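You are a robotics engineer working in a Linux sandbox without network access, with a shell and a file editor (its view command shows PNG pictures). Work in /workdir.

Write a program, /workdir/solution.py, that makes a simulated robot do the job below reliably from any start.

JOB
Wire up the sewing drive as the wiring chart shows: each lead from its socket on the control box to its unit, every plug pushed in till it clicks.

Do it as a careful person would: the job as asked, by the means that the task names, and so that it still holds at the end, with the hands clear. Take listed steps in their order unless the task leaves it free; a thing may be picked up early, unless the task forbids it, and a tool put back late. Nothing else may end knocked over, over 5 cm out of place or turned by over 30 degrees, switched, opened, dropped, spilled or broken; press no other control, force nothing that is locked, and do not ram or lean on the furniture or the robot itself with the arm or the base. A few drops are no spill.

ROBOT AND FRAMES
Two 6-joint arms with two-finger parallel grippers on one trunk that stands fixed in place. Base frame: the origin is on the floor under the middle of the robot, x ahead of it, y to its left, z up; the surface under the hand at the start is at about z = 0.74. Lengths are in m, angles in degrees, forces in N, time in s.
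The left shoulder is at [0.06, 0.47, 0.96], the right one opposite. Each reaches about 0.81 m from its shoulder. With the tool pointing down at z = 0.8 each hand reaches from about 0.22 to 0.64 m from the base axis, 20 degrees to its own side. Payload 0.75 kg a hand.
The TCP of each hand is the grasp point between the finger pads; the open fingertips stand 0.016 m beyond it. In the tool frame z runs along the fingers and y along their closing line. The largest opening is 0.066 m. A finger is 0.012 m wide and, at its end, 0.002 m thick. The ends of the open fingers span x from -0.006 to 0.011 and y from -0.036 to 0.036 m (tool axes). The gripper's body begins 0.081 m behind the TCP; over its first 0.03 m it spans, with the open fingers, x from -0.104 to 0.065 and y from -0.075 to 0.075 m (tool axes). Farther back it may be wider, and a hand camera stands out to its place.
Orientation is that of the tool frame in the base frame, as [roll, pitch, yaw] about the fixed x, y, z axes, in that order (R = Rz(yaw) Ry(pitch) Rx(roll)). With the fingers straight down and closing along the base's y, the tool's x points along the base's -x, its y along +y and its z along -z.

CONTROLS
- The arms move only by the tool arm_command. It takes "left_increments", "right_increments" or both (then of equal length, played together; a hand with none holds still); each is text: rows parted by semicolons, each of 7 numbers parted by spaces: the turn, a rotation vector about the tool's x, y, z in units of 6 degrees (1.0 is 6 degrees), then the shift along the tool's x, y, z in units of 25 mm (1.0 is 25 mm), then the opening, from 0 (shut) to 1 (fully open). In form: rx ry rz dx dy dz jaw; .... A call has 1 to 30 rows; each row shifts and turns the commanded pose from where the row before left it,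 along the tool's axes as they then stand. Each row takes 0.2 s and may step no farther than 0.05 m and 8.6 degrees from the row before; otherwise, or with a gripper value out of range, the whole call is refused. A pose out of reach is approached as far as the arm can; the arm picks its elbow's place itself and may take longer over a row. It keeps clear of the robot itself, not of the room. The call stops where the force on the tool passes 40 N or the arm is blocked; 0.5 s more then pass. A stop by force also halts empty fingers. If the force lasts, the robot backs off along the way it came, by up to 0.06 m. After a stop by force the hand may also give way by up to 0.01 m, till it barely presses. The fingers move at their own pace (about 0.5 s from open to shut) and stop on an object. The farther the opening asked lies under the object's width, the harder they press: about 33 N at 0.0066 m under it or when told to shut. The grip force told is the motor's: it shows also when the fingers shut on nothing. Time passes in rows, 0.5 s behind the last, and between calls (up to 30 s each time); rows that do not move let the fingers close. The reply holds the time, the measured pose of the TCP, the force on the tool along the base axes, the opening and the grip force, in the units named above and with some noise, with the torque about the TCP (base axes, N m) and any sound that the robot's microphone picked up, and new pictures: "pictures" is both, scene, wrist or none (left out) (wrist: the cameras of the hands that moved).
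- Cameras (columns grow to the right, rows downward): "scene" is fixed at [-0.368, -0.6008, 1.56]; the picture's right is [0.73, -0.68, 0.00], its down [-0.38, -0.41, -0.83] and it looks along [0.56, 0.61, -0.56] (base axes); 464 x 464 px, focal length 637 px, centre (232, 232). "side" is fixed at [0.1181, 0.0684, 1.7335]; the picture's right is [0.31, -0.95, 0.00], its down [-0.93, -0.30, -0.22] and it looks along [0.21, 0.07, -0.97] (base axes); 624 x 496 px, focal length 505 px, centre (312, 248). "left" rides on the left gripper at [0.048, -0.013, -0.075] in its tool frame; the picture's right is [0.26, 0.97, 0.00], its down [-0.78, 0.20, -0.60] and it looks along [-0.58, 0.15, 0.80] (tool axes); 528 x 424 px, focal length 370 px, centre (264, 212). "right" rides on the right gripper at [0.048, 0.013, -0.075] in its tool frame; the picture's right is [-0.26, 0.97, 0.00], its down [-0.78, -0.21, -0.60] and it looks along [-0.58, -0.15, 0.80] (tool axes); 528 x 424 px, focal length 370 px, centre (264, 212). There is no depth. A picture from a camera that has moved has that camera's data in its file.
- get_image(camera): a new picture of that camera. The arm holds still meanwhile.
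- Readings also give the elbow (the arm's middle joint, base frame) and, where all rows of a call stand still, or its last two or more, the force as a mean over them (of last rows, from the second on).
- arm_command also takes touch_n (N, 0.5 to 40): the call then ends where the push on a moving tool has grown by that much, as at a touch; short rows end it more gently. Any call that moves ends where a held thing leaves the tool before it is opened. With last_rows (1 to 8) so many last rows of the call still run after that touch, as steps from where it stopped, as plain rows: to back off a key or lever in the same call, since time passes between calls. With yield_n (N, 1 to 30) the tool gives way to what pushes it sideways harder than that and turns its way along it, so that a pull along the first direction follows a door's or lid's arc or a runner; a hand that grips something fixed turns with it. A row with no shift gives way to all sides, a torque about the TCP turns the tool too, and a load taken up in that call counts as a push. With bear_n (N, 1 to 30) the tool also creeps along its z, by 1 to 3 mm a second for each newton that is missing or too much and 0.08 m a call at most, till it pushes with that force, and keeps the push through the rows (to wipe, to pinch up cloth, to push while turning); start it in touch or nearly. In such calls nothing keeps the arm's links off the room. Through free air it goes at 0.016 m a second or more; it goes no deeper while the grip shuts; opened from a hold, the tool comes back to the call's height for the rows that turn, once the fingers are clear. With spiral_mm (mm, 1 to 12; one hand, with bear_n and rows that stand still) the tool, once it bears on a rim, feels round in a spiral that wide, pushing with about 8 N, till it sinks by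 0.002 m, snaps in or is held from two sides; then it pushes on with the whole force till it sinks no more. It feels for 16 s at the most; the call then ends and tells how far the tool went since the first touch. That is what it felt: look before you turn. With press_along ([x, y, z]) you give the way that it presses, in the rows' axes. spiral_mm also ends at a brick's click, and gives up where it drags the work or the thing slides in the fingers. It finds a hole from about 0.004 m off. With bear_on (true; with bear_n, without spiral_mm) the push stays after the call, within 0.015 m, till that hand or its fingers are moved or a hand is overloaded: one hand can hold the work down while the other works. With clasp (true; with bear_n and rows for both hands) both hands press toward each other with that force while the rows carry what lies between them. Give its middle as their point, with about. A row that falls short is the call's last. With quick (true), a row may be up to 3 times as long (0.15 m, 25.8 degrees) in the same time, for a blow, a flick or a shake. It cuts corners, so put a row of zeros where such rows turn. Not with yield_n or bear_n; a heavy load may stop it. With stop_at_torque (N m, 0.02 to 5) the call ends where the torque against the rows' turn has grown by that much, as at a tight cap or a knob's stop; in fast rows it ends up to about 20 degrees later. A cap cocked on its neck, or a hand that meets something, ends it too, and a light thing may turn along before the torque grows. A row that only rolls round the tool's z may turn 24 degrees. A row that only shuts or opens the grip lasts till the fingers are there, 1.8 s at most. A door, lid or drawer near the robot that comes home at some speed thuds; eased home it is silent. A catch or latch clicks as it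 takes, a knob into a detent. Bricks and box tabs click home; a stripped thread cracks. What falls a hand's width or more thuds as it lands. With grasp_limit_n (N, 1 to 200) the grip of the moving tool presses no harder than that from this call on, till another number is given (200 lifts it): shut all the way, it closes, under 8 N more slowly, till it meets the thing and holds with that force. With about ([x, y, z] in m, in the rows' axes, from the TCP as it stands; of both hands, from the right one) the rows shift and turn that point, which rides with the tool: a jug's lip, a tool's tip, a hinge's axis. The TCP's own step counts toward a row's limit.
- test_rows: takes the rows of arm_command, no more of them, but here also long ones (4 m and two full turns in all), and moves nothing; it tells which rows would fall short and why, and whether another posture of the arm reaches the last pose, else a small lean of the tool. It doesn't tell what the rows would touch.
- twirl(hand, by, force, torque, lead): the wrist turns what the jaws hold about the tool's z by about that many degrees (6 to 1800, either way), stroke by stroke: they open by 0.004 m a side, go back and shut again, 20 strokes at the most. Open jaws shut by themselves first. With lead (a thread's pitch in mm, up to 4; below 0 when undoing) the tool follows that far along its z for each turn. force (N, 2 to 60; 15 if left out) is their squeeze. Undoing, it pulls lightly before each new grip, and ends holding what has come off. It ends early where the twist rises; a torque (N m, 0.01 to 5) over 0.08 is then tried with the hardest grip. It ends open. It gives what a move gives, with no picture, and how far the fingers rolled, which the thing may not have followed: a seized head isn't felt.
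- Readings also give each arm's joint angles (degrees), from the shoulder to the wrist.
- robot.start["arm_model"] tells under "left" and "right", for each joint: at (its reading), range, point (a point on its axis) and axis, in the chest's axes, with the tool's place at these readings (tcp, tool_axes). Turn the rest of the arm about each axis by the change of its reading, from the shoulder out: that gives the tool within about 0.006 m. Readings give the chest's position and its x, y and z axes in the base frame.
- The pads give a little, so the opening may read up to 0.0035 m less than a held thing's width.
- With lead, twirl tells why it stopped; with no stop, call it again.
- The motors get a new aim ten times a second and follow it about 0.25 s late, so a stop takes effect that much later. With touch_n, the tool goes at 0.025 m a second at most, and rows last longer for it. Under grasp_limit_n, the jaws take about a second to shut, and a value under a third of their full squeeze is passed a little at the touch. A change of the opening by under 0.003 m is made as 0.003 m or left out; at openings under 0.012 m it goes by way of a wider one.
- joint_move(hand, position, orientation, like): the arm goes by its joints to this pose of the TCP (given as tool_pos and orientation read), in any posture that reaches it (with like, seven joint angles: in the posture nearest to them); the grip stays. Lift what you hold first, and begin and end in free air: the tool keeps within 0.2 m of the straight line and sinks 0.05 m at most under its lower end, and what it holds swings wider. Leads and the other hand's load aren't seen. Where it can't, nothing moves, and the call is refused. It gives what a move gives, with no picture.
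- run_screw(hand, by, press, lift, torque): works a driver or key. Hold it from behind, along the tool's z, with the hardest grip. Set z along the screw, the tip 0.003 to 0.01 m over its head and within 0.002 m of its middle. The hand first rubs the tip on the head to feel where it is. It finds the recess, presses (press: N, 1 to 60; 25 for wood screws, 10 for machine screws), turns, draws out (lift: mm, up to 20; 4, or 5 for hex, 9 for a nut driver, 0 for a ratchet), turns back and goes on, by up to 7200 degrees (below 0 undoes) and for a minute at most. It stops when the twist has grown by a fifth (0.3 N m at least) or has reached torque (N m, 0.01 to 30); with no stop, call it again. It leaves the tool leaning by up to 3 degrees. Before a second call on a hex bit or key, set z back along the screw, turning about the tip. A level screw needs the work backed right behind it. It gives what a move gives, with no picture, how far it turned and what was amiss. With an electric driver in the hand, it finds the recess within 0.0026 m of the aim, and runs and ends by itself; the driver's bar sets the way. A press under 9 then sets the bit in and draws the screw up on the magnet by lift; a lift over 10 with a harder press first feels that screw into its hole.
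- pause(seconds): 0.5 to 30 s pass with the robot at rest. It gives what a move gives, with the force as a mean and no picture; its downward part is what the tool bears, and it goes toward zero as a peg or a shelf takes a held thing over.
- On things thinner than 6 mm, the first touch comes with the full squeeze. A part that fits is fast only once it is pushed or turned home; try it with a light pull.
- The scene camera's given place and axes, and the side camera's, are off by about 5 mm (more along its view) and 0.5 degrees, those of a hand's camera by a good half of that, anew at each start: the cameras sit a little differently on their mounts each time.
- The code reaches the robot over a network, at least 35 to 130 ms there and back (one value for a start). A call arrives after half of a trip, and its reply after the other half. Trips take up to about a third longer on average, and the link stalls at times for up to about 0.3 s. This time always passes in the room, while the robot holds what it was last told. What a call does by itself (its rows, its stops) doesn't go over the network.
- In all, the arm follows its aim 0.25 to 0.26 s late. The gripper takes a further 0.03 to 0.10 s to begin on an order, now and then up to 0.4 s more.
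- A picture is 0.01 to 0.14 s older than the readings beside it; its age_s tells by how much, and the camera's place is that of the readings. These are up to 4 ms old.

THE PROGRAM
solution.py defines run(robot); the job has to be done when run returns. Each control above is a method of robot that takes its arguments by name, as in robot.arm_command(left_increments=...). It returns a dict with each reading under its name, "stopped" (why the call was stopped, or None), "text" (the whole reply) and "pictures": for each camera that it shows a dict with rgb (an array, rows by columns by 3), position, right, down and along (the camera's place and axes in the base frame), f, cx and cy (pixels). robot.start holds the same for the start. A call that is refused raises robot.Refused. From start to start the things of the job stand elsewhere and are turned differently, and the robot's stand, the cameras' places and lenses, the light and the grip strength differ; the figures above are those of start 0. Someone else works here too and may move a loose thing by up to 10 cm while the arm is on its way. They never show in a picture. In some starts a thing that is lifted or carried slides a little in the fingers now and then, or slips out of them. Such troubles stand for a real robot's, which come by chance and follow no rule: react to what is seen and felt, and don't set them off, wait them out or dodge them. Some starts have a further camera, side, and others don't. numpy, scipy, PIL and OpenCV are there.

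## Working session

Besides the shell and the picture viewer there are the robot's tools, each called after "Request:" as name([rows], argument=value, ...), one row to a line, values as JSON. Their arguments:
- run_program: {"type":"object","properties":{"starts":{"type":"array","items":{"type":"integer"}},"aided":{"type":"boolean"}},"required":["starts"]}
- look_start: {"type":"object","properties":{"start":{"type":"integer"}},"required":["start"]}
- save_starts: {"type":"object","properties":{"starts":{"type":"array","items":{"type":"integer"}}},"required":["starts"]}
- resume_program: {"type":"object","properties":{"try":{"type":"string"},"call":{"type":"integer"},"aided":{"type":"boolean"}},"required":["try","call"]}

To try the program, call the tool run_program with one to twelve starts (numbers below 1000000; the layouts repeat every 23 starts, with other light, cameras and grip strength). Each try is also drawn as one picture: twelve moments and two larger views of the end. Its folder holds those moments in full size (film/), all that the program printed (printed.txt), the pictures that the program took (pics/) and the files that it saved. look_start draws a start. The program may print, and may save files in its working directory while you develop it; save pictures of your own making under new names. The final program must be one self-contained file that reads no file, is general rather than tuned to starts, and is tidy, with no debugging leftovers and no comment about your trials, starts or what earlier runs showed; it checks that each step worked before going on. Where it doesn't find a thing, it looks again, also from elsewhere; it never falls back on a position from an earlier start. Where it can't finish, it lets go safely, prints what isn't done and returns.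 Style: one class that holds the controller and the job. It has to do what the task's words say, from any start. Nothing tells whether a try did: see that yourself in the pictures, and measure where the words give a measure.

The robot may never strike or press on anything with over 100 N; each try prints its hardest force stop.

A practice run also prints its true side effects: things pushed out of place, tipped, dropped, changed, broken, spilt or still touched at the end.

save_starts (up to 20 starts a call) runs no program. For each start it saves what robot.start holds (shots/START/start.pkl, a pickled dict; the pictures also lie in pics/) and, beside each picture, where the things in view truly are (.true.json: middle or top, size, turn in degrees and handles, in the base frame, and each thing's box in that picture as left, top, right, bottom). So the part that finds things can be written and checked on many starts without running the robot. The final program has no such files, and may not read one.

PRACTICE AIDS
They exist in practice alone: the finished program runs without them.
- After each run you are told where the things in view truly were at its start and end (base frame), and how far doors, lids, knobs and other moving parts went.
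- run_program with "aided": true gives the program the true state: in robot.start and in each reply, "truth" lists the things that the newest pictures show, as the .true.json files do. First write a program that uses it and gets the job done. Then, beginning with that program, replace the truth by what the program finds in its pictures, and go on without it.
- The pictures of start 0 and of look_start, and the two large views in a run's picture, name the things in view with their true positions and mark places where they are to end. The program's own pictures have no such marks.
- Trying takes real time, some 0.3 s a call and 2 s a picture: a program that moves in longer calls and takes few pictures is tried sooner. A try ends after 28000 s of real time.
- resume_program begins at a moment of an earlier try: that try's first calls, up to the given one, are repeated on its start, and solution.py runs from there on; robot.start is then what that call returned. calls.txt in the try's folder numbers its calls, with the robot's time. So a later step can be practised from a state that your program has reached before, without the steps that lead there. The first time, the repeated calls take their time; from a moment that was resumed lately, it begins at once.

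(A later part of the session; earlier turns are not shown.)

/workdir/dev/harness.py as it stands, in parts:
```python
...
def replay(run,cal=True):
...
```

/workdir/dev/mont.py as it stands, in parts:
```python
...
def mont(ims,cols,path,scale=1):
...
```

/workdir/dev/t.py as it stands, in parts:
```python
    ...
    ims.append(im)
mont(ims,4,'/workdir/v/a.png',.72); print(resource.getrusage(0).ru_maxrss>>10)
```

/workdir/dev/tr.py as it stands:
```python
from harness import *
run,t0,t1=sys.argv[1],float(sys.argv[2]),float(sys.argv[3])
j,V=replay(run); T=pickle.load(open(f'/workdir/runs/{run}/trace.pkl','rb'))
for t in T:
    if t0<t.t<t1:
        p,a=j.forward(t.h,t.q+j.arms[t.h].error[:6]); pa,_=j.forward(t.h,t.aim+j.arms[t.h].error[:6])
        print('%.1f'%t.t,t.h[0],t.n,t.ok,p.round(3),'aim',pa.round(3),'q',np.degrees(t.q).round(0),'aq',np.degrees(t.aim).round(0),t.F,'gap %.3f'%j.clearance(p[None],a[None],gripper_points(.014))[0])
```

Request:
run_program(starts=[1,2,3,4])

```text
start 1: the program ran to its end; ended at 907 s after 729 calls; force stops 0; side effects: none; picture: runs/027_start1/film.png
truly, at the start (base frame, m): red lead middle [0.33, -0.071, 0.743]; red plug middle [0.417, 0.009, 0.747], turned -71.0 degrees; red plug middle [0.447, -0.082, 0.747], turned -69.0 degrees; yellow lead middle [0.293, 0.195, 0.743]; yellow plug middle [0.365, 0.291, 0.747], turned -62.0 degrees; yellow plug middle [0.412, 0.202, 0.747], turned -62.0 degrees; green lead middle [0.342, -0.294, 0.743]; green plug middle [0.415, -0.2, 0.747], turned -63.0 degrees; green plug middle [0.461, -0.289, 0.747], turned -63.0 degrees; purple lead middle [0.305, -0.161, 0.747]; purple plug middle [0.393, -0.088, 0.747], turned 144.0 degrees; purple plug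 middle [0.388, -0.158, 0.748], turned 75.0 degrees; keeper nut middle [0.404, 0.377, 0.749], turned -90.0 degrees; guide roller middle [0.254, 0.387, 0.747], turned -90.0 degrees; keeper plate middle [0.325, 0.413, 0.744], turned -90.0 degrees; keeper nut middle [0.404, 0.433, 0.749], turned -90.0 degrees
truly, at the end (base frame, m): red lead middle [0.389, 0.135, 0.759]; red plug middle [0.482, 0.249, 0.782], turned -88.0 degrees; red plug middle [0.481, 0.021, 0.782], turned -91.0 degrees; yellow lead middle [0.381, 0.069, 0.762]; yellow plug middle [0.483, 0.16, 0.782], turned -89.0 degrees; yellow plug middle [0.482, -0.021, 0.782], turned -90.0 degrees; green lead middle [0.388, -0.049, 0.76]; green plug middle [0.482, 0.062, 0.782], turned -88.0 degrees; purple lead middle [0.382, -0.158, 0.76]; purple plug middle [0.481, -0.063, 0.782], turned -90.0 degrees; purple plug middle [0.483, -0.25, 0.782], turned -91.0 degrees; guide roller middle [0.254, 0.387, 0.747], turned -90.0 degrees; guide roller middle [0.254, 0.445, 0.747], turned -90.0 degrees; keeper plate middle [0.325, 0.413, 0.744], turned -90.0 degrees; black lock pin middle [0.365, 0.503, 0.771], turned -90.0 degrees; keeper nut middle [0.404, 0.377, 0.749], turned -90.0 degrees

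start 2: the program ran to its end; ended at 1042 s after 861 calls; force stops 0; side effects: none; picture: runs/027_start2/film.png
truly, at the start (base frame, m): red lead middle [0.268, 0.039, 0.744]; red plug middle [0.384, 0.06, 0.747], turned -104.0 degrees; red plug middle [0.361, -0.035, 0.747], turned -106.0 degrees; yellow lead middle [0.307, 0.15, 0.743]; yellow plug middle [0.389, 0.237, 0.747], turned -68.0 degrees; yellow plug middle [0.427, 0.145, 0.747], turned -68.0 degrees; green lead middle [0.313, -0.256, 0.743]; green plug middle [0.427, -0.222, 0.747], turned -98.0 degrees; green plug middle [0.413, -0.321, 0.747], turned -98.0 degrees; purple lead middle [0.328, -0.025, 0.743]; purple plug middle [0.445, -0.046, 0.747], turned -125.0 degrees; purple plug middle [0.388, -0.128, 0.747], turned -125.0 degrees; keeper nut middle [0.404, 0.327, 0.749], turned -90.0 degrees; guide roller middle [0.254, 0.337, 0.747], turned -90.0 degrees; keeper plate middle [0.325, 0.363, 0.744], turned -90.0 degrees; wiring chart middle [0.675, -0.059, 0.873], turned -88.0 degrees
truly, at the end (base frame, m): red lead middle [0.39, 0.083, 0.762]; red plug middle [0.482, 0.199, 0.782], turned -88.0 degrees; red plug middle [0.483, -0.029, 0.782], turned -89.0 degrees; yellow lead middle [0.381, 0.021, 0.761]; yellow plug middle [0.483, 0.11, 0.782], turned -89.0 degrees; green lead middle [0.389, -0.098, 0.762]; green plug middle [0.483, -0.21, 0.782], turned -91.0 degrees; purple lead middle [0.383, -0.206, 0.76]; purple plug middle [0.482, -0.114, 0.782], turned -88.0 degrees; purple plug middle [0.482, -0.3, 0.781], turned -90.0 degrees; black lock pin middle [0.365, 0.453, 0.771], turned -90.0 degrees; guide roller middle [0.254, 0.337, 0.747], turned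 -90.0 degrees; guide roller middle [0.254, 0.395, 0.747], turned -90.0 degrees; keeper plate middle [0.325, 0.363, 0.744], turned -90.0 degrees; green stop pin middle [0.409, 0.453, 0.78], turned -90.0 degrees; guide roller middle [0.254, 0.453, 0.747], turned -90.0 degrees

start 3: the program ran to its end; ended at 1693 s after 1179 calls; force stops 1, the hardest at 49 N; side effects: none; picture: runs/027_start3/film.png
truly, at the start (base frame, m): red lead middle [0.272, 0.054, 0.743]; red plug middle [0.376, 0.11, 0.747], turned -86.0 degrees; red plug middle [0.383, 0.011, 0.747], turned -86.0 degrees; yellow lead middle [0.264, 0.309, 0.743]; yellow plug middle [0.381, 0.286, 0.747], turned -126.0 degrees; yellow plug middle [0.322, 0.205, 0.747], turned -126.0 degrees; green lead middle [0.265, -0.141, 0.744]; green plug middle [0.365, -0.077, 0.747], turned -83.0 degrees; green plug middle [0.379, -0.176, 0.747], turned -82.0 degrees; purple lead middle [0.269, -0.08, 0.743]; purple plug middle [0.381, -0.041, 0.747], turned -96.0 degrees; purple plug middle [0.372, -0.14, 0.747], turned -96.0 degrees; wiring chart middle [0.622, -0.003, 0.873], turned -91.0 degrees; keeper nut middle [0.354, 0.377, 0.749], turned -90.0 degrees; keeper plate middle [0.275, 0.413, 0.744], turned -90.0 degrees; arm handle middle [0.419, 0.433, 0.771], turned -90.0 degrees
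truly, at the end (base frame, m): red lead middle [0.34, 0.135, 0.76]; red plug middle [0.433, 0.249, 0.782], turned -89.0 degrees; red plug middle [0.433, 0.022, 0.782], turned -92.0 degrees; yellow lead middle [0.332, 0.072, 0.76]; yellow plug middle [0.433, 0.161, 0.782], turned -92.0 degrees; yellow plug middle [0.431, -0.021, 0.782], turned -90.0 degrees; green lead middle [0.337, -0.053, 0.768]; green plug middle [0.432, 0.062, 0.782], turned -88.0 degrees; green plug middle [0.432, -0.16, 0.782], turned -90.0 degrees; purple lead middle [0.26, -0.111, 0.75]; purple plug middle [0.284, 0.009, 0.748], turned -52.0 degrees; purple plug middle [0.405, -0.175, 0.78], turned -119.0 degrees; keeper nut middle [0.354, 0.377, 0.749], turned -90.0 degrees; keeper plate middle [0.275, 0.413, 0.744], turned -90.0 degrees; black lock pin middle [0.315, 0.503, 0.771], turned -90.0 degrees; green stop pin middle [0.359, 0.503, 0.78], turned -90.0 degrees
Not done: the purple lead is not plugged into D.
Not done: the purple lead is not plugged into LAMP.

start 4: the program ran to its end; ended at 729 s after 574 calls; force stops 0; side effects: none; picture: runs/027_start4/film.png
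truly, at the start (base frame, m): red lead middle [0.306, 0.026, 0.744]; red plug middle [0.388, 0.111, 0.747], turned -66.0 degrees; red plug middle [0.425, 0.022, 0.747], turned -71.0 degrees; yellow lead middle [0.307, 0.243, 0.743]; yellow plug middle [0.421, 0.28, 0.747], turned -97.0 degrees; yellow plug middle [0.409, 0.181, 0.747], turned -97.0 degrees; green lead middle [0.288, -0.136, 0.743]; green plug middle [0.382, -0.062, 0.747], turned -77.0 degrees; green plug middle [0.405, -0.159, 0.747], turned -77.0 degrees; purple lead middle [0.382, 0.002, 0.743]; purple plug middle [0.482, 0.069, 0.747], turned -81.0 degrees; purple plug middle [0.497, -0.031, 0.747], turned -81.0 degrees; guide roller middle [0.304, 0.487, 0.747], turned -90.0 degrees; keeper nut middle [0.454, 0.477, 0.749], turned -90.0 degrees; keeper plate middle [0.375, 0.513, 0.744], turned -90.0 degrees
truly, at the end (base frame, m): red lead middle [0.439, 0.234, 0.763]; red plug middle [0.533, 0.35, 0.782], turned -89.0 degrees; red plug middle [0.532, 0.122, 0.781], turned -91.0 degrees; yellow lead middle [0.432, 0.167, 0.76]; yellow plug middle [0.531, 0.26, 0.782], turned -89.0 degrees; yellow plug middle [0.533, 0.079, 0.782], turned -91.0 degrees; green lead middle [0.437, 0.051, 0.767]; green plug middle [0.533, 0.162, 0.782], turned -89.0 degrees; green plug middle [0.532, -0.06, 0.783], turned -90.0 degrees; purple lead middle [0.432, -0.057, 0.761]; purple plug middle [0.532, 0.037, 0.782], turned -89.0 degrees; purple plug middle [0.532, -0.15, 0.782], turned -90.0 degrees; guide roller middle [0.304, 0.487, 0.747], turned -90.0 degrees; keeper plate middle [0.375, 0.513, 0.744], turned -90.0 degrees; guide roller middle [0.304, 0.545, 0.747], turned -90.0 degrees; keeper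 nut middle [0.454, 0.477, 0.749], turned -90.0 degrees
```

```bash
cd /workdir/dev; python3 sumry.py 027; for d in ../runs/027*; do grep checkpoint $d/log.txt | tail -1; cat $d/printed.txt | tail -3; done
```

```text
027_start1 [907] | [108]y>__: l laid | [154]r>MO: l +7/18 | [218]r>B: l +5/21 | [280]p>__: r laid | [324]g>A: r laid | [375]g>A: l +7/21 | [437]g>FO: rGRIPFAIL(pic72) SETBACK | [476]g>FO: r +9/19 | [542]p>LA: r +9/24 | [606]p>D: l laid | [665]p>D: r +6/19 | [726]y>C: l laid | [778]y>C: r +5/21 | [839]y>TR: l +8/22 
   checks 8.3 7.1 9.1 7.6 9.6 9.3 8.6 9.5
027_start2 [1042] | [108]g>__: r laid | [154]g>__: r laid | [197]p>LA: r +9/20 | [262]g>__: r laid | [311]r>__: r laid SCANT7 | [372]p>D: r +13/25 SCANT6 | [451]g>A: l laid !heard: thud'] | [502]g>FO: rCORD | [542]g>FO: r +9/19 | [606]g>A: l +11/25 | [672]y>__: l laid | [718]r>MO: l +8/15 | [780]r>B: r +9/23 | [846]y>C: l laid | [898]y>C: r +23/28 | [972]y>TR: l +8/23 
   checks 9.1 9.2 8.8 9.1 9.4 10.3 9.5 11.2
027_start3 [1693] SCANT8 | [140]y>__: l laid | [188]r>MO: l +8/16 | [250]r>B: l +8/23 | [311]y>C: l laid | [365]y>C: r +8/18 | [430]y>TR: lCORD !stopped in row 2 (left hand): the force on th !snag[0.278 0.148 0.759] SETBACK | [472]y>TR: l laid | [528]y>TR: l +11/19 | [596]p>__: r laid | [648]p>__: r laid | [695]g>A: lGRIPFAIL(pic114) SETBACK | [734]g>A: l +7/14 | [797]g>FO: r +9/18 | [859]p>LA: inspF139 SETBACK | [891]p>LA: inspF147 SETBACK | [923]p>LA: inspF155 SETBACK | [954]p>LA: inspF163 SETBACK | [986]p>LA: inspT170 SETBACK | [1013]p>LA: inspF178 SETBACK | [1045]p>LA: inspF186 SETBACK | [1076]p>LA: inspF194 SETBACK | [1108]p>LA: inspF202 SETBACK | [1139]p>LA: inspF210 SETBACK | [1171]p>LA: inspF218 SETBACK | [1203]p>LA: inspF226 SETBACK | [1234]p>LA: inspF234 SETBACK | [1266]p>LA: inspF242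 SETBACK | [1298]p>LA: inspF250 SETBACK | [1329]p>LA: inspF258 SETBACK | [1361]p>LA: inspF266 SETBACK | [1392]p>LA: inspF274 SETBACK | [1423]p>LA: inspF282 SETBACK | [1456]p>LA: inspF290 SETBACK | [1487]p>LA: inspF298 SETBACK | [1519]p>LA: inspF306 SETBACK | [1551]p>LA: inspF314 SETBACK | [1582]p>LA: inspF322 SETBACK | [1614]p>LA: inspF330 SETBACK | [1646]p>LA: inspF338 SETBACK | [1677]p>LA: inspF346 SETBACK 
   checks 
027_start4 [729] | [113]y>C: l +11/27 | [182]y>TR: l +9/23 | [246]r>MO: l +10/24 | [324]r>B: l +15/26 | [399]g>__: rCORD | [444]p>LA: r +9/19 | [510]p>D: l +6/22 | [577]g>A: l +8/18 | [648]g>FO: r +10/25 
   checks 8.5 9.5 9.7 9.6 8.6 10.4 9.3 9.
[824] checkpoint s14 call 657 rss 356 cpu 70
[957] checkpoint s16 call 786 rss 380 cpu 78
[1661] checkpoint s40 call 1160 rss 557 cpu 167
Not done: the purple lead is not plugged into D.
Not done: the purple lead is not plugged into LAMP.
[632] checkpoint s9 call 495 rss 335 cpu 52
```

```bash
cd /workdir/dev; f(){ awk -v a=$2 -v b=$3 '{t=substr($1,2)+0; if(t>=a&&t<=b)print}' ../runs/$1/log.txt | grep -v 'checkpoint\| held\| hole\| push\| check \|RESULT' | cut -c1-${4:-215}; }; declare -f f > lg.sh; echo 'f "$@"' >> lg.sh; f 027_start2 100 560; f 027_start3 425 900; f 027_start1 430 460
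```

```text
[108] scan False pic 25 [('r', 385, 62, -13), ('y', 389, 239, 22), ('r', 361, -33, -15), ('y', 427, 147, 22), ('p', 448, -42, -34), ('p', 391, -124, -34), ('g', 428, -218, -8), ('g', 415, -317, -7)]
[108] WORK green [ 0.429 -0.219  0.747] -> __ [0.5   0.016 0.782]
[120]  grip True right body cost 0.06 yaw -8 lean 20 roll 0 along -2 w 28 depth 5.5 draw [ 0. -0.] pic 26 w 0.0134 moved [-0.5 -1.   0.3] z 7.6 tilt 0.3 miss [ 0.  -0.9  0. ]
[131]  laid at [ 0.412 -0.086  0.75 ] 0
[154] scan False pic 32 [('r', 385, 61, -13), ('y', 388, 239, 22), ('r', 361, -33, -15), ('p', 447, -42, -34), ('g', 412, -85, 8), ('y', 427, 146, 22), ('p', 391, -125, -34), ('g', 414, -308, -38)]
[154] WORK green [ 0.415 -0.308  0.747] -> __ [ 0.501 -0.207  0.782]
[166]  grip True right body cost 0.01 yaw -39 lean 10 roll 0 along -2 w 28 depth 6.1 draw [ 0. -0.] pic 33 w 0.0136 moved [-0.3 -1.3  0.5] z 7.9 tilt 0.6 miss [0.4 0.4 0.1]
[175]  laid at [ 0.41  -0.327  0.748] -19
[197] scan False pic 39 [('r', 385, 62, -13), ('r', 362, -33, -15), ('y', 388, 238, 22), ('p', 447, -42, -34), ('p', 390, -125, -34), ('y', 427, 146, 22), ('g', 412, -85, 29), ('g', 409, -324, -29)]
[197] WORK purple [ 0.391 -0.126  0.747] -> LAMP [ 0.502 -0.297  0.782]
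[214]  grip True right direct cost 0.15 yaw -34 lean 21 roll 0 along 0 w 28 depth 5.6 draw [ 17. -11.] pic 41 w 0.0134 moved [0.2 0.1 0.3] z 7.8 tilt 0.2 miss [ 0.   0.3 -1. ]
[262] scan False pic 48 [('r', 385, 59, 13), ('y', 427, 147, 22), ('y', 388, 239, 22), ('p', 460, -50, 24), ('r', 379, -106, -6), ('g', 411, -320, -38), ('g', 423, -102, 31)]
[262] WORK green [ 0.424 -0.103  0.747] -> __ [0.5   0.016 0.782]
[278]  grip True right body cost 0.13 yaw 31 lean 10 roll -0 along -2 w 28 depth 6.1 draw [17. 10.] pic 50 w 0.0136 moved [-1.2 -1.1  0.2] z 7.6 tilt -0.3 miss [ 0.3  0.3 -0.3]
[289]  laid at [ 0.35  -0.068  0.748] 19
[311] scan False pic 56 [('y', 388, 239, 22), ('r', 385, 59, 12), ('p', 453, -53, 35), ('y', 427, 146, 22), ('r', 377, -126, -22), ('g', 350, -66, 29), ('g', 404, -307, -33)]
[311] WORK red [ 0.377 -0.127  0.747] -> __ [ 0.5   -0.026  0.782]
[326]  grip True right body cost 0.81 yaw -23 lean 0 roll -0 along 4 w 28 depth 7.0 draw [ 0. -0.] pic 58 w 0.0136 moved [ 0.6 -0.1  0.5] z 8.0 tilt -0.0 miss [ 0.8 -0.1  0.6]
[336]  laid at [ 0.29  -0.148  0.748] -20
[372] scan True pic 68 [('r', 291, -147, -29), ('p', 450, -60, 50), ('r', 378, 52, 16), ('y', 388, 239, 22), ('y', 427, 147, 22), ('g', 246, -46, 64), ('g', 396, -296, -23)]
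[372] WORK purple [ 0.45  -0.061  0.747] -> D [ 0.501 -0.11   0.782]
[386]  grip True right direct cost 1.06 yaw 53 lean 23 roll -8 along -6 w 21 depth 3.7 draw [0. 0.] pic 69 w 0.0134 moved [-1.9 -1.8  0.3] z 7.8 tilt -0.3 miss [ 0.9  0.9 -0.4]
[451] scan True pic 80 [('r', 291, -147, -28), ('y', 388, 239, 22), ('r', 378, 52, 16), ('y', 427, 147, 22), ('g', 396, -297, -23), ('g', 245, -48, 65)]
[451] WORK green [ 0.245 -0.048  0.747] -> A [0.5   0.016 0.782]
[466]  grip True left body cost 0.29 yaw 64 lean 0 roll 8 along 4 w 28 depth 4.8 draw [0. 0.] pic 81 w 0.0136 moved [-0.1  0.3  0.3] z 7.8 tilt -0.7 miss [ 0.4  0.8 -0.2]
[478]  laid at [ 0.306 -0.008  0.747] -0
[482]   ! left ['heard: thud']
[502] scan False pic 87 [('r', 293, -147, -37), ('y', 388, 239, 22), ('y', 427, 147, 22), ('r', 378, 52, 16), ('g', 306, -21, 44), ('g', 373, -274, -26)]
[502] WORK green [ 0.373 -0.275  0.747] -> FOOT LIFT [ 0.501 -0.207  0.782]
[517]  grip True right CORD cost 3.06 yaw -15 lean 0 roll 0 along -81 w 28 depth 2.0 draw [-48.  13.] pic 89 w 0.0029 moved [ 1.5 -1.8 -0.1] z 7.2 tilt -0.7 miss [ 0.8  1.9 -0.2]
[542] scan False pic 94 [('r', 293, -147, -38), ('g', 306, -21, 41), ('y', 389, 239, 22), ('y', 427, 147, 22), ('r', 378, 52, 16), ('g', 326, -254, -22)]
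[542] WORK green [ 0.327 -0.255  0.747] -> FOOT LIFT [ 0.501 -0.207  0.782]
[557]  grip True right direct cost 1.26 yaw -24 lean 27 roll 4 along -6 w 21 depth 4.3 draw [-30.  -0.] pic 96 w 0.0136 moved [ 0.5 -1.1  0.2] z 7.6 tilt 0.1 miss [ 0.5  0.7 -0.8]
[430] scan False pic 74 [('y', 302, 206, 50), ('g', 376, -172, 8), ('p', 378, -37, -5), ('g', 362, -74, 7), ('p', 369, -137, -5)]
[430] WORK yellow [0.302 0.207 0.747] -> TREADLE [0.444 0.164 0.782]
[447]  grip True left CORD cost 3.35 yaw 58 lean 0 roll -0 along -65 w 28 depth 2.0 draw [ 11. -79.] pic 76 w 0.0027 moved [ 1.6  1.4 -0.2] z 7.3 tilt 0.1 miss [ 6.4 -4.3  1.9]
[449]   ! left ['stopped in row 2 (left hand): the force on the tool passed its limit at 49 N (the readings are from after the stop); the commanded pose is now the measured one']
[449]  ! SNAG left ['snag'] [0.278 0.148 0.759]
[472] scan False pic 81 [('y', 301, 204, 67), ('p', 378, -36, -5), ('g', 375, -172, 7), ('g', 362, -73, 6), ('p', 369, -135, -5)]
[472] WORK yellow [0.301 0.204 0.747] -> TREADLE [0.444 0.164 0.782]
[488]  grip True left body cost 2.53 yaw 70 lean 10 roll -16 along 11 w 21 depth 2.9 draw [16. 37.] pic 83 w 0.0135 moved [2.4 2.2 0. ] z 7.5 tilt 0.4 miss [ 0.7 -1.4  1. ]
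[505]  laid at [0.282 0.045 0.748] -20
[528] scan False pic 89 [('y', 293, 75, 43), ('g', 376, -173, 7), ('g', 362, -74, 6), ('p', 369, -136, -5), ('p', 377, -38, -5)]
[528] WORK yellow [0.293 0.075 0.747] -> TREADLE [0.444 0.164 0.782]
[545]  grip True left direct cost 0.22 yaw 43 lean 24 roll -0 along 0 w 28 depth 5.6 draw [-15. -14.] pic 91 w 0.0135 moved [1.9 1.3 0.4] z 8.0 tilt 0.3 miss [ 0.6 -1.3  1.3]
[596] scan False pic 98 [('g', 362, -74, 6), ('p', 378, -37, -5), ('p', 369, -137, -5), ('g', 376, -174, 7)]
[596] WORK purple [ 0.378 -0.038  0.747] -> __ [ 0.446 -0.059  0.782]
[612]  grip True right body cost 1.79 yaw -8 lean 10 roll 16 along 4 w 21 depth 2.9 draw [ 0. -0.] pic 100 w 0.0135 moved [ 0.1 -1.   0.9] z 8.3 tilt 0.2 miss [0.4 0.9 0.6]
[623]  laid at [0.266 0.005 0.749] -0
[648] scan False pic 106 [('p', 273, 10, 16), ('p', 362, -128, -9), ('g', 362, -73, 7), ('g', 376, -173, 7)]
[648] WORK purple [ 0.362 -0.128  0.747] -> __ [ 0.448 -0.246  0.782]
[662]  grip True right body cost 0.06 yaw -9 lean 20 roll 0 along -2 w 28 depth 5.6 draw [ 0. -0.] pic 107 w 0.0135 moved [-0.5 -1.3  0.4] z 7.8 tilt -0.5 miss [0.6 1.2 0.7]
[672]  laid at [ 0.355 -0.216  0.749] -20
[695] scan False pic 113 [('p', 355, -214, -20), ('p', 279, 11, 35), ('g', 376, -173, 12), ('g', 357, -75, 16)]
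[695] WORK green [ 0.358 -0.075  0.747] -> A [0.445 0.067 0.782]
[709]  grip False left direct cost 1.31 yaw 19 lean 18 roll -8 along 0 w 21 depth 3.9 draw [0. 0.] pic 114 w 0.0204 moved [2.1 1.3 0.5] z 7.9 tilt -0.3 miss [-1.2 -3.6 12.8]
[734] scan False pic 119 [('p', 354, -214, -20), ('p', 279, 10, 35), ('g', 376, -173, 12), ('g', 358, -77, 15)]
[734] WORK green [ 0.358 -0.077  0.747] -> A [0.445 0.067 0.782]
[750]  grip True left direct cost 1.39 yaw 18 lean 18 roll -8 along 0 w 21 depth 4.0 draw [0. 0.] pic 120 w 0.0135 moved [2.3 1.2 0.4] z 7.8 tilt -0.8 miss [ 0.4 -2.5  1.2]
[797] scan False pic 127 [('p', 278, 10, 36), ('p', 352, -175, -45), ('g', 379, -174, -24)]
[797] WORK green [ 0.379 -0.174  0.747] -> FOOT LIFT [ 0.447 -0.156  0.782]
[811]  grip True right direct cost 0.52 yaw -25 lean 21 roll 0 along 3 w 28 depth 5.6 draw [ 36. -17.] pic 129 w 0.0135 moved [-0.5 -2.6  0.2] z 7.6 tilt -0.1 miss [1.  1.  1.2]
[859] scan False pic 136 [('p', 279, 11, 38), ('p', 423, -188, -28)]
[859] WORK purple [ 0.424 -0.189  0.748] -> LAMP [ 0.448 -0.246  0.782]
[872]  inspect False pics 136 139
[891] scan False pic 144 [('p', 280, 10, 38), ('p', 421, -166, -28)]
[891] WORK purple [ 0.422 -0.166  0.748] -> LAMP [ 0.448 -0.246  0.782]
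[437] scan False pic 70 [('y', 319, 191, 15), ('y', 355, 279, 9), ('p', 368, -162, -46), ('p', 406, 78, 26), ('g', 370, -189, -56)]
[437] WORK green [ 0.371 -0.189  0.747] -> FOOT LIFT [ 0.495 -0.167  0.782]
[453]  grip False right body cost 0.36 yaw -56 lean 0 roll 0 along 4 w 28 depth 6.7 draw [ 22. -33.] pic 72 w 0.0277 moved [ 0.4  0.1 -0.2] z 7.1 tilt -0.2 miss [5.8 1.8 5.7]
```

```bash
cd /workdir/dev; python3 tr.py 027_start2 474 486 | cut -c1-190; python3 tr.py 027_start3 443 452 | cut -c1-190;  python3 tr.py 027_start3 704 711 | cut -c1-190; python3 tr.py 027_start1 448 455 | cut -c1-190; cat > show2.py <<'E'
from harness import *; from mont import *
ims=[]
for a in sys.argv[3:]:
    run,idx=a.split(':'); j,V=replay(run.replace('s','_start'))
    for i in eval('['+idx+']'):
        im=V[i].rgb.copy(); cv2.putText(im,f'{run} {i} t{V[i].t:.0f}',(5,20),0,.7,(255,255,0),2); ims.append(im)
mont(ims,int(sys.argv[1]),'/workdir/v/a.png',float(sys.argv[2]))
E
python3 show2.py 4 .72 027s2:80,83,84,88 027s3:74,75,76,114,129,130,134,137
```

```text
474.5 l 2 True [ 0.307 -0.016  0.815] aim [ 0.31  -0.015  0.824] q [-64.  47.  63.   1.  69. -78.] aq [-64.  46.  63.   1.  69. -78.] [  4.7 -11.9  -3.1] gap 0.069
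475.5 l 2 True [ 0.315 -0.007  0.814] aim [ 0.319 -0.006  0.823] q [-63.  46.  66.   3.  66. -67.] aq [-63.  45.  67.   3.  66. -67.] [  5.  -11.2  -2.9] gap 0.076
476.8 l 4 True [ 0.315 -0.007  0.773] aim [ 0.317 -0.006  0.767] q [-63.  49.  68.   3.  60. -67.] aq [-63.  50.  68.   3.  60. -67.] [-0.8 -0.7  2.4] gap 0.069
477.6 l 1 True [ 0.314 -0.005  0.763] aim [ 0.319 -0.008  0.761] q [-63.  51.  68.   3.  60. -67.] aq [-63.  51.  66.   3.  60. -67.] [-3.3  8.3  3. ] gap 0.068
478.4 l 1 True [ 0.316 -0.008  0.758] aim [ 0.314 -0.013  0.757] q [-63.  52.  66.   3.  61. -67.] aq [-63.  52.  66.   3.  60. -67.] [-3.8  8.8  2.1] gap 0.070
479.3 l 1 True [ 0.317 -0.011  0.758] aim [ 0.314 -0.013  0.757] q [-63.  52.  66.   3.  60. -67.] aq [-63.  52.  66.   3.  60. -67.] [0.8 0.8 1.6] gap 0.069
481.3 l 7 True [ 0.304 -0.01   0.828] aim [ 0.301 -0.013  0.839] q [-64.  45.  66.   3.  69. -68.] aq [-65.  43.  66.   3.  68. -68.] [  5.6 -10.5  -2.8] gap 0.074
482.3 l 1 True [ 0.303 -0.009  0.829] aim [ 0.302 -0.012  0.839] q [-64.  44.  66.   3.  69. -68.] aq [-65.  43.  66.   3.  69. -68.] [  5.5 -10.   -2.3] gap 0.074
443.6 l 1 True [0.269 0.157 0.762] aim [0.274 0.154 0.763] q [ -56.   28.  113.   -2.   38. -115.] aq [ -56.   28.  113.   -2.   37. -115.] [-4.9  5.7  2. ] gap 0.021
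444.3 l 1 True [0.269 0.157 0.759] aim [0.274 0.155 0.757] q [ -56.   29.  113.   -2.   37. -115.] aq [ -56.   29.  113.   -2.   37. -115.] [-5.5  6.1  7.8] gap 0.022
445.1 l 1 True [0.269 0.156 0.759] aim [0.273 0.155 0.755] q [ -56.   29.  113.   -2.   38. -115.] aq [ -56.   30.  113.   -2.   37. -115.] [-6.3  8.7 14.8] gap 0.022
445.9 l 1 True [0.269 0.156 0.759] aim [0.273 0.156 0.753] q [ -56.   29.  113.   -2.   38. -115.] aq [ -56.   30.  113.   -2.   37. -115.] [-6.5  9.6 17. ] gap 0.022
446.9 l 1 True [0.274 0.153 0.758] aim [0.273 0.156 0.753] q [ -56.   29.  112.   -2.   37. -115.] aq [ -56.   30.  113.   -2.   37. -115.] [-1.8  3.2 10.3] gap 0.027
447.9 l 2 True [0.275 0.153 0.758] aim [0.274 0.141 0.754] q [ -56.   30.  111.   -1.   40. -116.] aq [ -57.   31.  110.   -2.   38. -116.] [-8.3 16.8 21.9] gap 0.028
448.9 l 2 False [0.278 0.148 0.759] aim [0.278 0.107 0.756] q [ -56.   32.  108.   -1.   43. -116.] aq [ -59.   34.  104.   -2.   40. -117.] [0.  4.6 8.8] gap 0.032
449.9 l 1 True [0.272 0.152 0.76 ] aim [0.278 0.148 0.759] q [ -56.   31.  109.   -2.   43. -115.] aq [ -56.   32.  108.   -1.   43. -116.] [-2.1  0.3  5.9] gap 0.027
451.9 l 7 True [0.262 0.154 0.83 ] aim [0.261 0.149 0.834] q [ -57.   20.  110.   -2.   51. -116.] aq [ -58.   20.  109.   -2.   53. -117.] [ 4.6 -6.4 -2.2] gap 0.053
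704.1 l 8 True [ 0.334 -0.07   0.807] aim [ 0.332 -0.072  0.807] q [-68.  57.  48.  16.  65. -92.] aq [-69.  57.  48.  17.  65. -93.] [-2.   8.7  1.7] gap 0.066
705.3 l 3 True [ 0.348 -0.077  0.789] aim [ 0.351 -0.076  0.788] q [-67.  61.  45.  17.  63. -92.] aq [-67.  61.  45.  17.  63. -93.] [-5.3 14.   2. ] gap 0.068
706.7 l 1 True [ 0.349 -0.07   0.773] aim [ 0.351 -0.066  0.77 ] q [-67.  61.  46.  17.  62. -92.] aq [-67.  62.  46.  17.  63. -92.] [-3.8  7.4  2.3] gap 0.054
707.5 l 1 True [ 0.353 -0.078  0.778] aim [ 0.356 -0.076  0.777] q [-67.  63.  43.  17.  63. -92.] aq [-67.  63.  43.  17.  63. -92.] [-7.1 14.8  1.9] gap 0.057
708.3 l 1 True [ 0.355 -0.079  0.775] aim [ 0.358 -0.072  0.764] q [-67.  63.  43.  18.  62. -92.] aq [-66.  64.  43.  17.  63. -92.] [-0.8 -0.2  5. ] gap 0.053
709.2 l 2 True [ 0.355 -0.078  0.774] aim [ 0.356 -0.081  0.78 ] q [-67.  63.  42.  18.  63. -92.] aq [-67.  63.  43.  18.  62. -92.] [-2.6  8.9  0.4] gap 0.053
710.5 l 1 True [ 0.355 -0.078  0.774] aim [ 0.356 -0.081  0.78 ] q [-67.  63.  42.  18.  63. -92.] aq [-67.  63.  43.  18.  62. -92.] [-4.   7.  -1.1] gap 0.053
449.2 r 1 True [ 0.372 -0.197  0.775] aim [ 0.373 -0.202  0.772] q [ 42.  31. 104.  -0.  43.  96.] aq [ 41.  31. 105.  -1.  43.  95.] [-0.7 -0.3  2.2] gap 0.037
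449.9 r 1 True [ 0.376 -0.197  0.771] aim [ 0.382 -0.197  0.77 ] q [ 42.  32. 103.  -0.  43.  95.] aq [ 41.  32. 103.  -1.  43.  95.] [-6.1 -4.3  2.6] gap 0.033
450.7 r 1 True [ 0.378 -0.196  0.764] aim [ 0.378 -0.194  0.761] q [ 42.  33. 102.  -1.  43.  95.] aq [ 42.  34. 102.  -1.  43.  95.] [-4.  -5.3  5.1] gap 0.030
451.5 r 1 True [ 0.38  -0.195  0.762] aim [ 0.375 -0.195  0.753] q [ 41.  34. 102.  -0.  43.  95.] aq [ 42.  35. 102.  -1.  43.  95.] [-3.8 -6.5 13.6] gap 0.029
452.3 r 1 True [ 0.38  -0.195  0.761] aim [ 0.364 -0.203  0.744] q [ 41.  34. 102.  -0.  42.  95.] aq [ 42.  36. 103.  -1.  43.  95.] [ 5.4  2.7 18.5] gap 0.029
453.4 r 2 True [ 0.381 -0.195  0.762] aim [ 0.382 -0.194  0.765] q [ 41.  34. 103.   0.  42.  95.] aq [ 41.  33. 102.  -0.  42.  95.] [ 3.5  3.1 -0.1] gap 0.029
454.7 r 1 True [ 0.381 -0.196  0.762] aim [ 0.382 -0.194  0.765] q [ 41.  34. 103.   0.  42.  95.] aq [ 41.  33. 102.  -0.  42.  95.] [ 2.2  1.3 -1.3] gap 0.029
```

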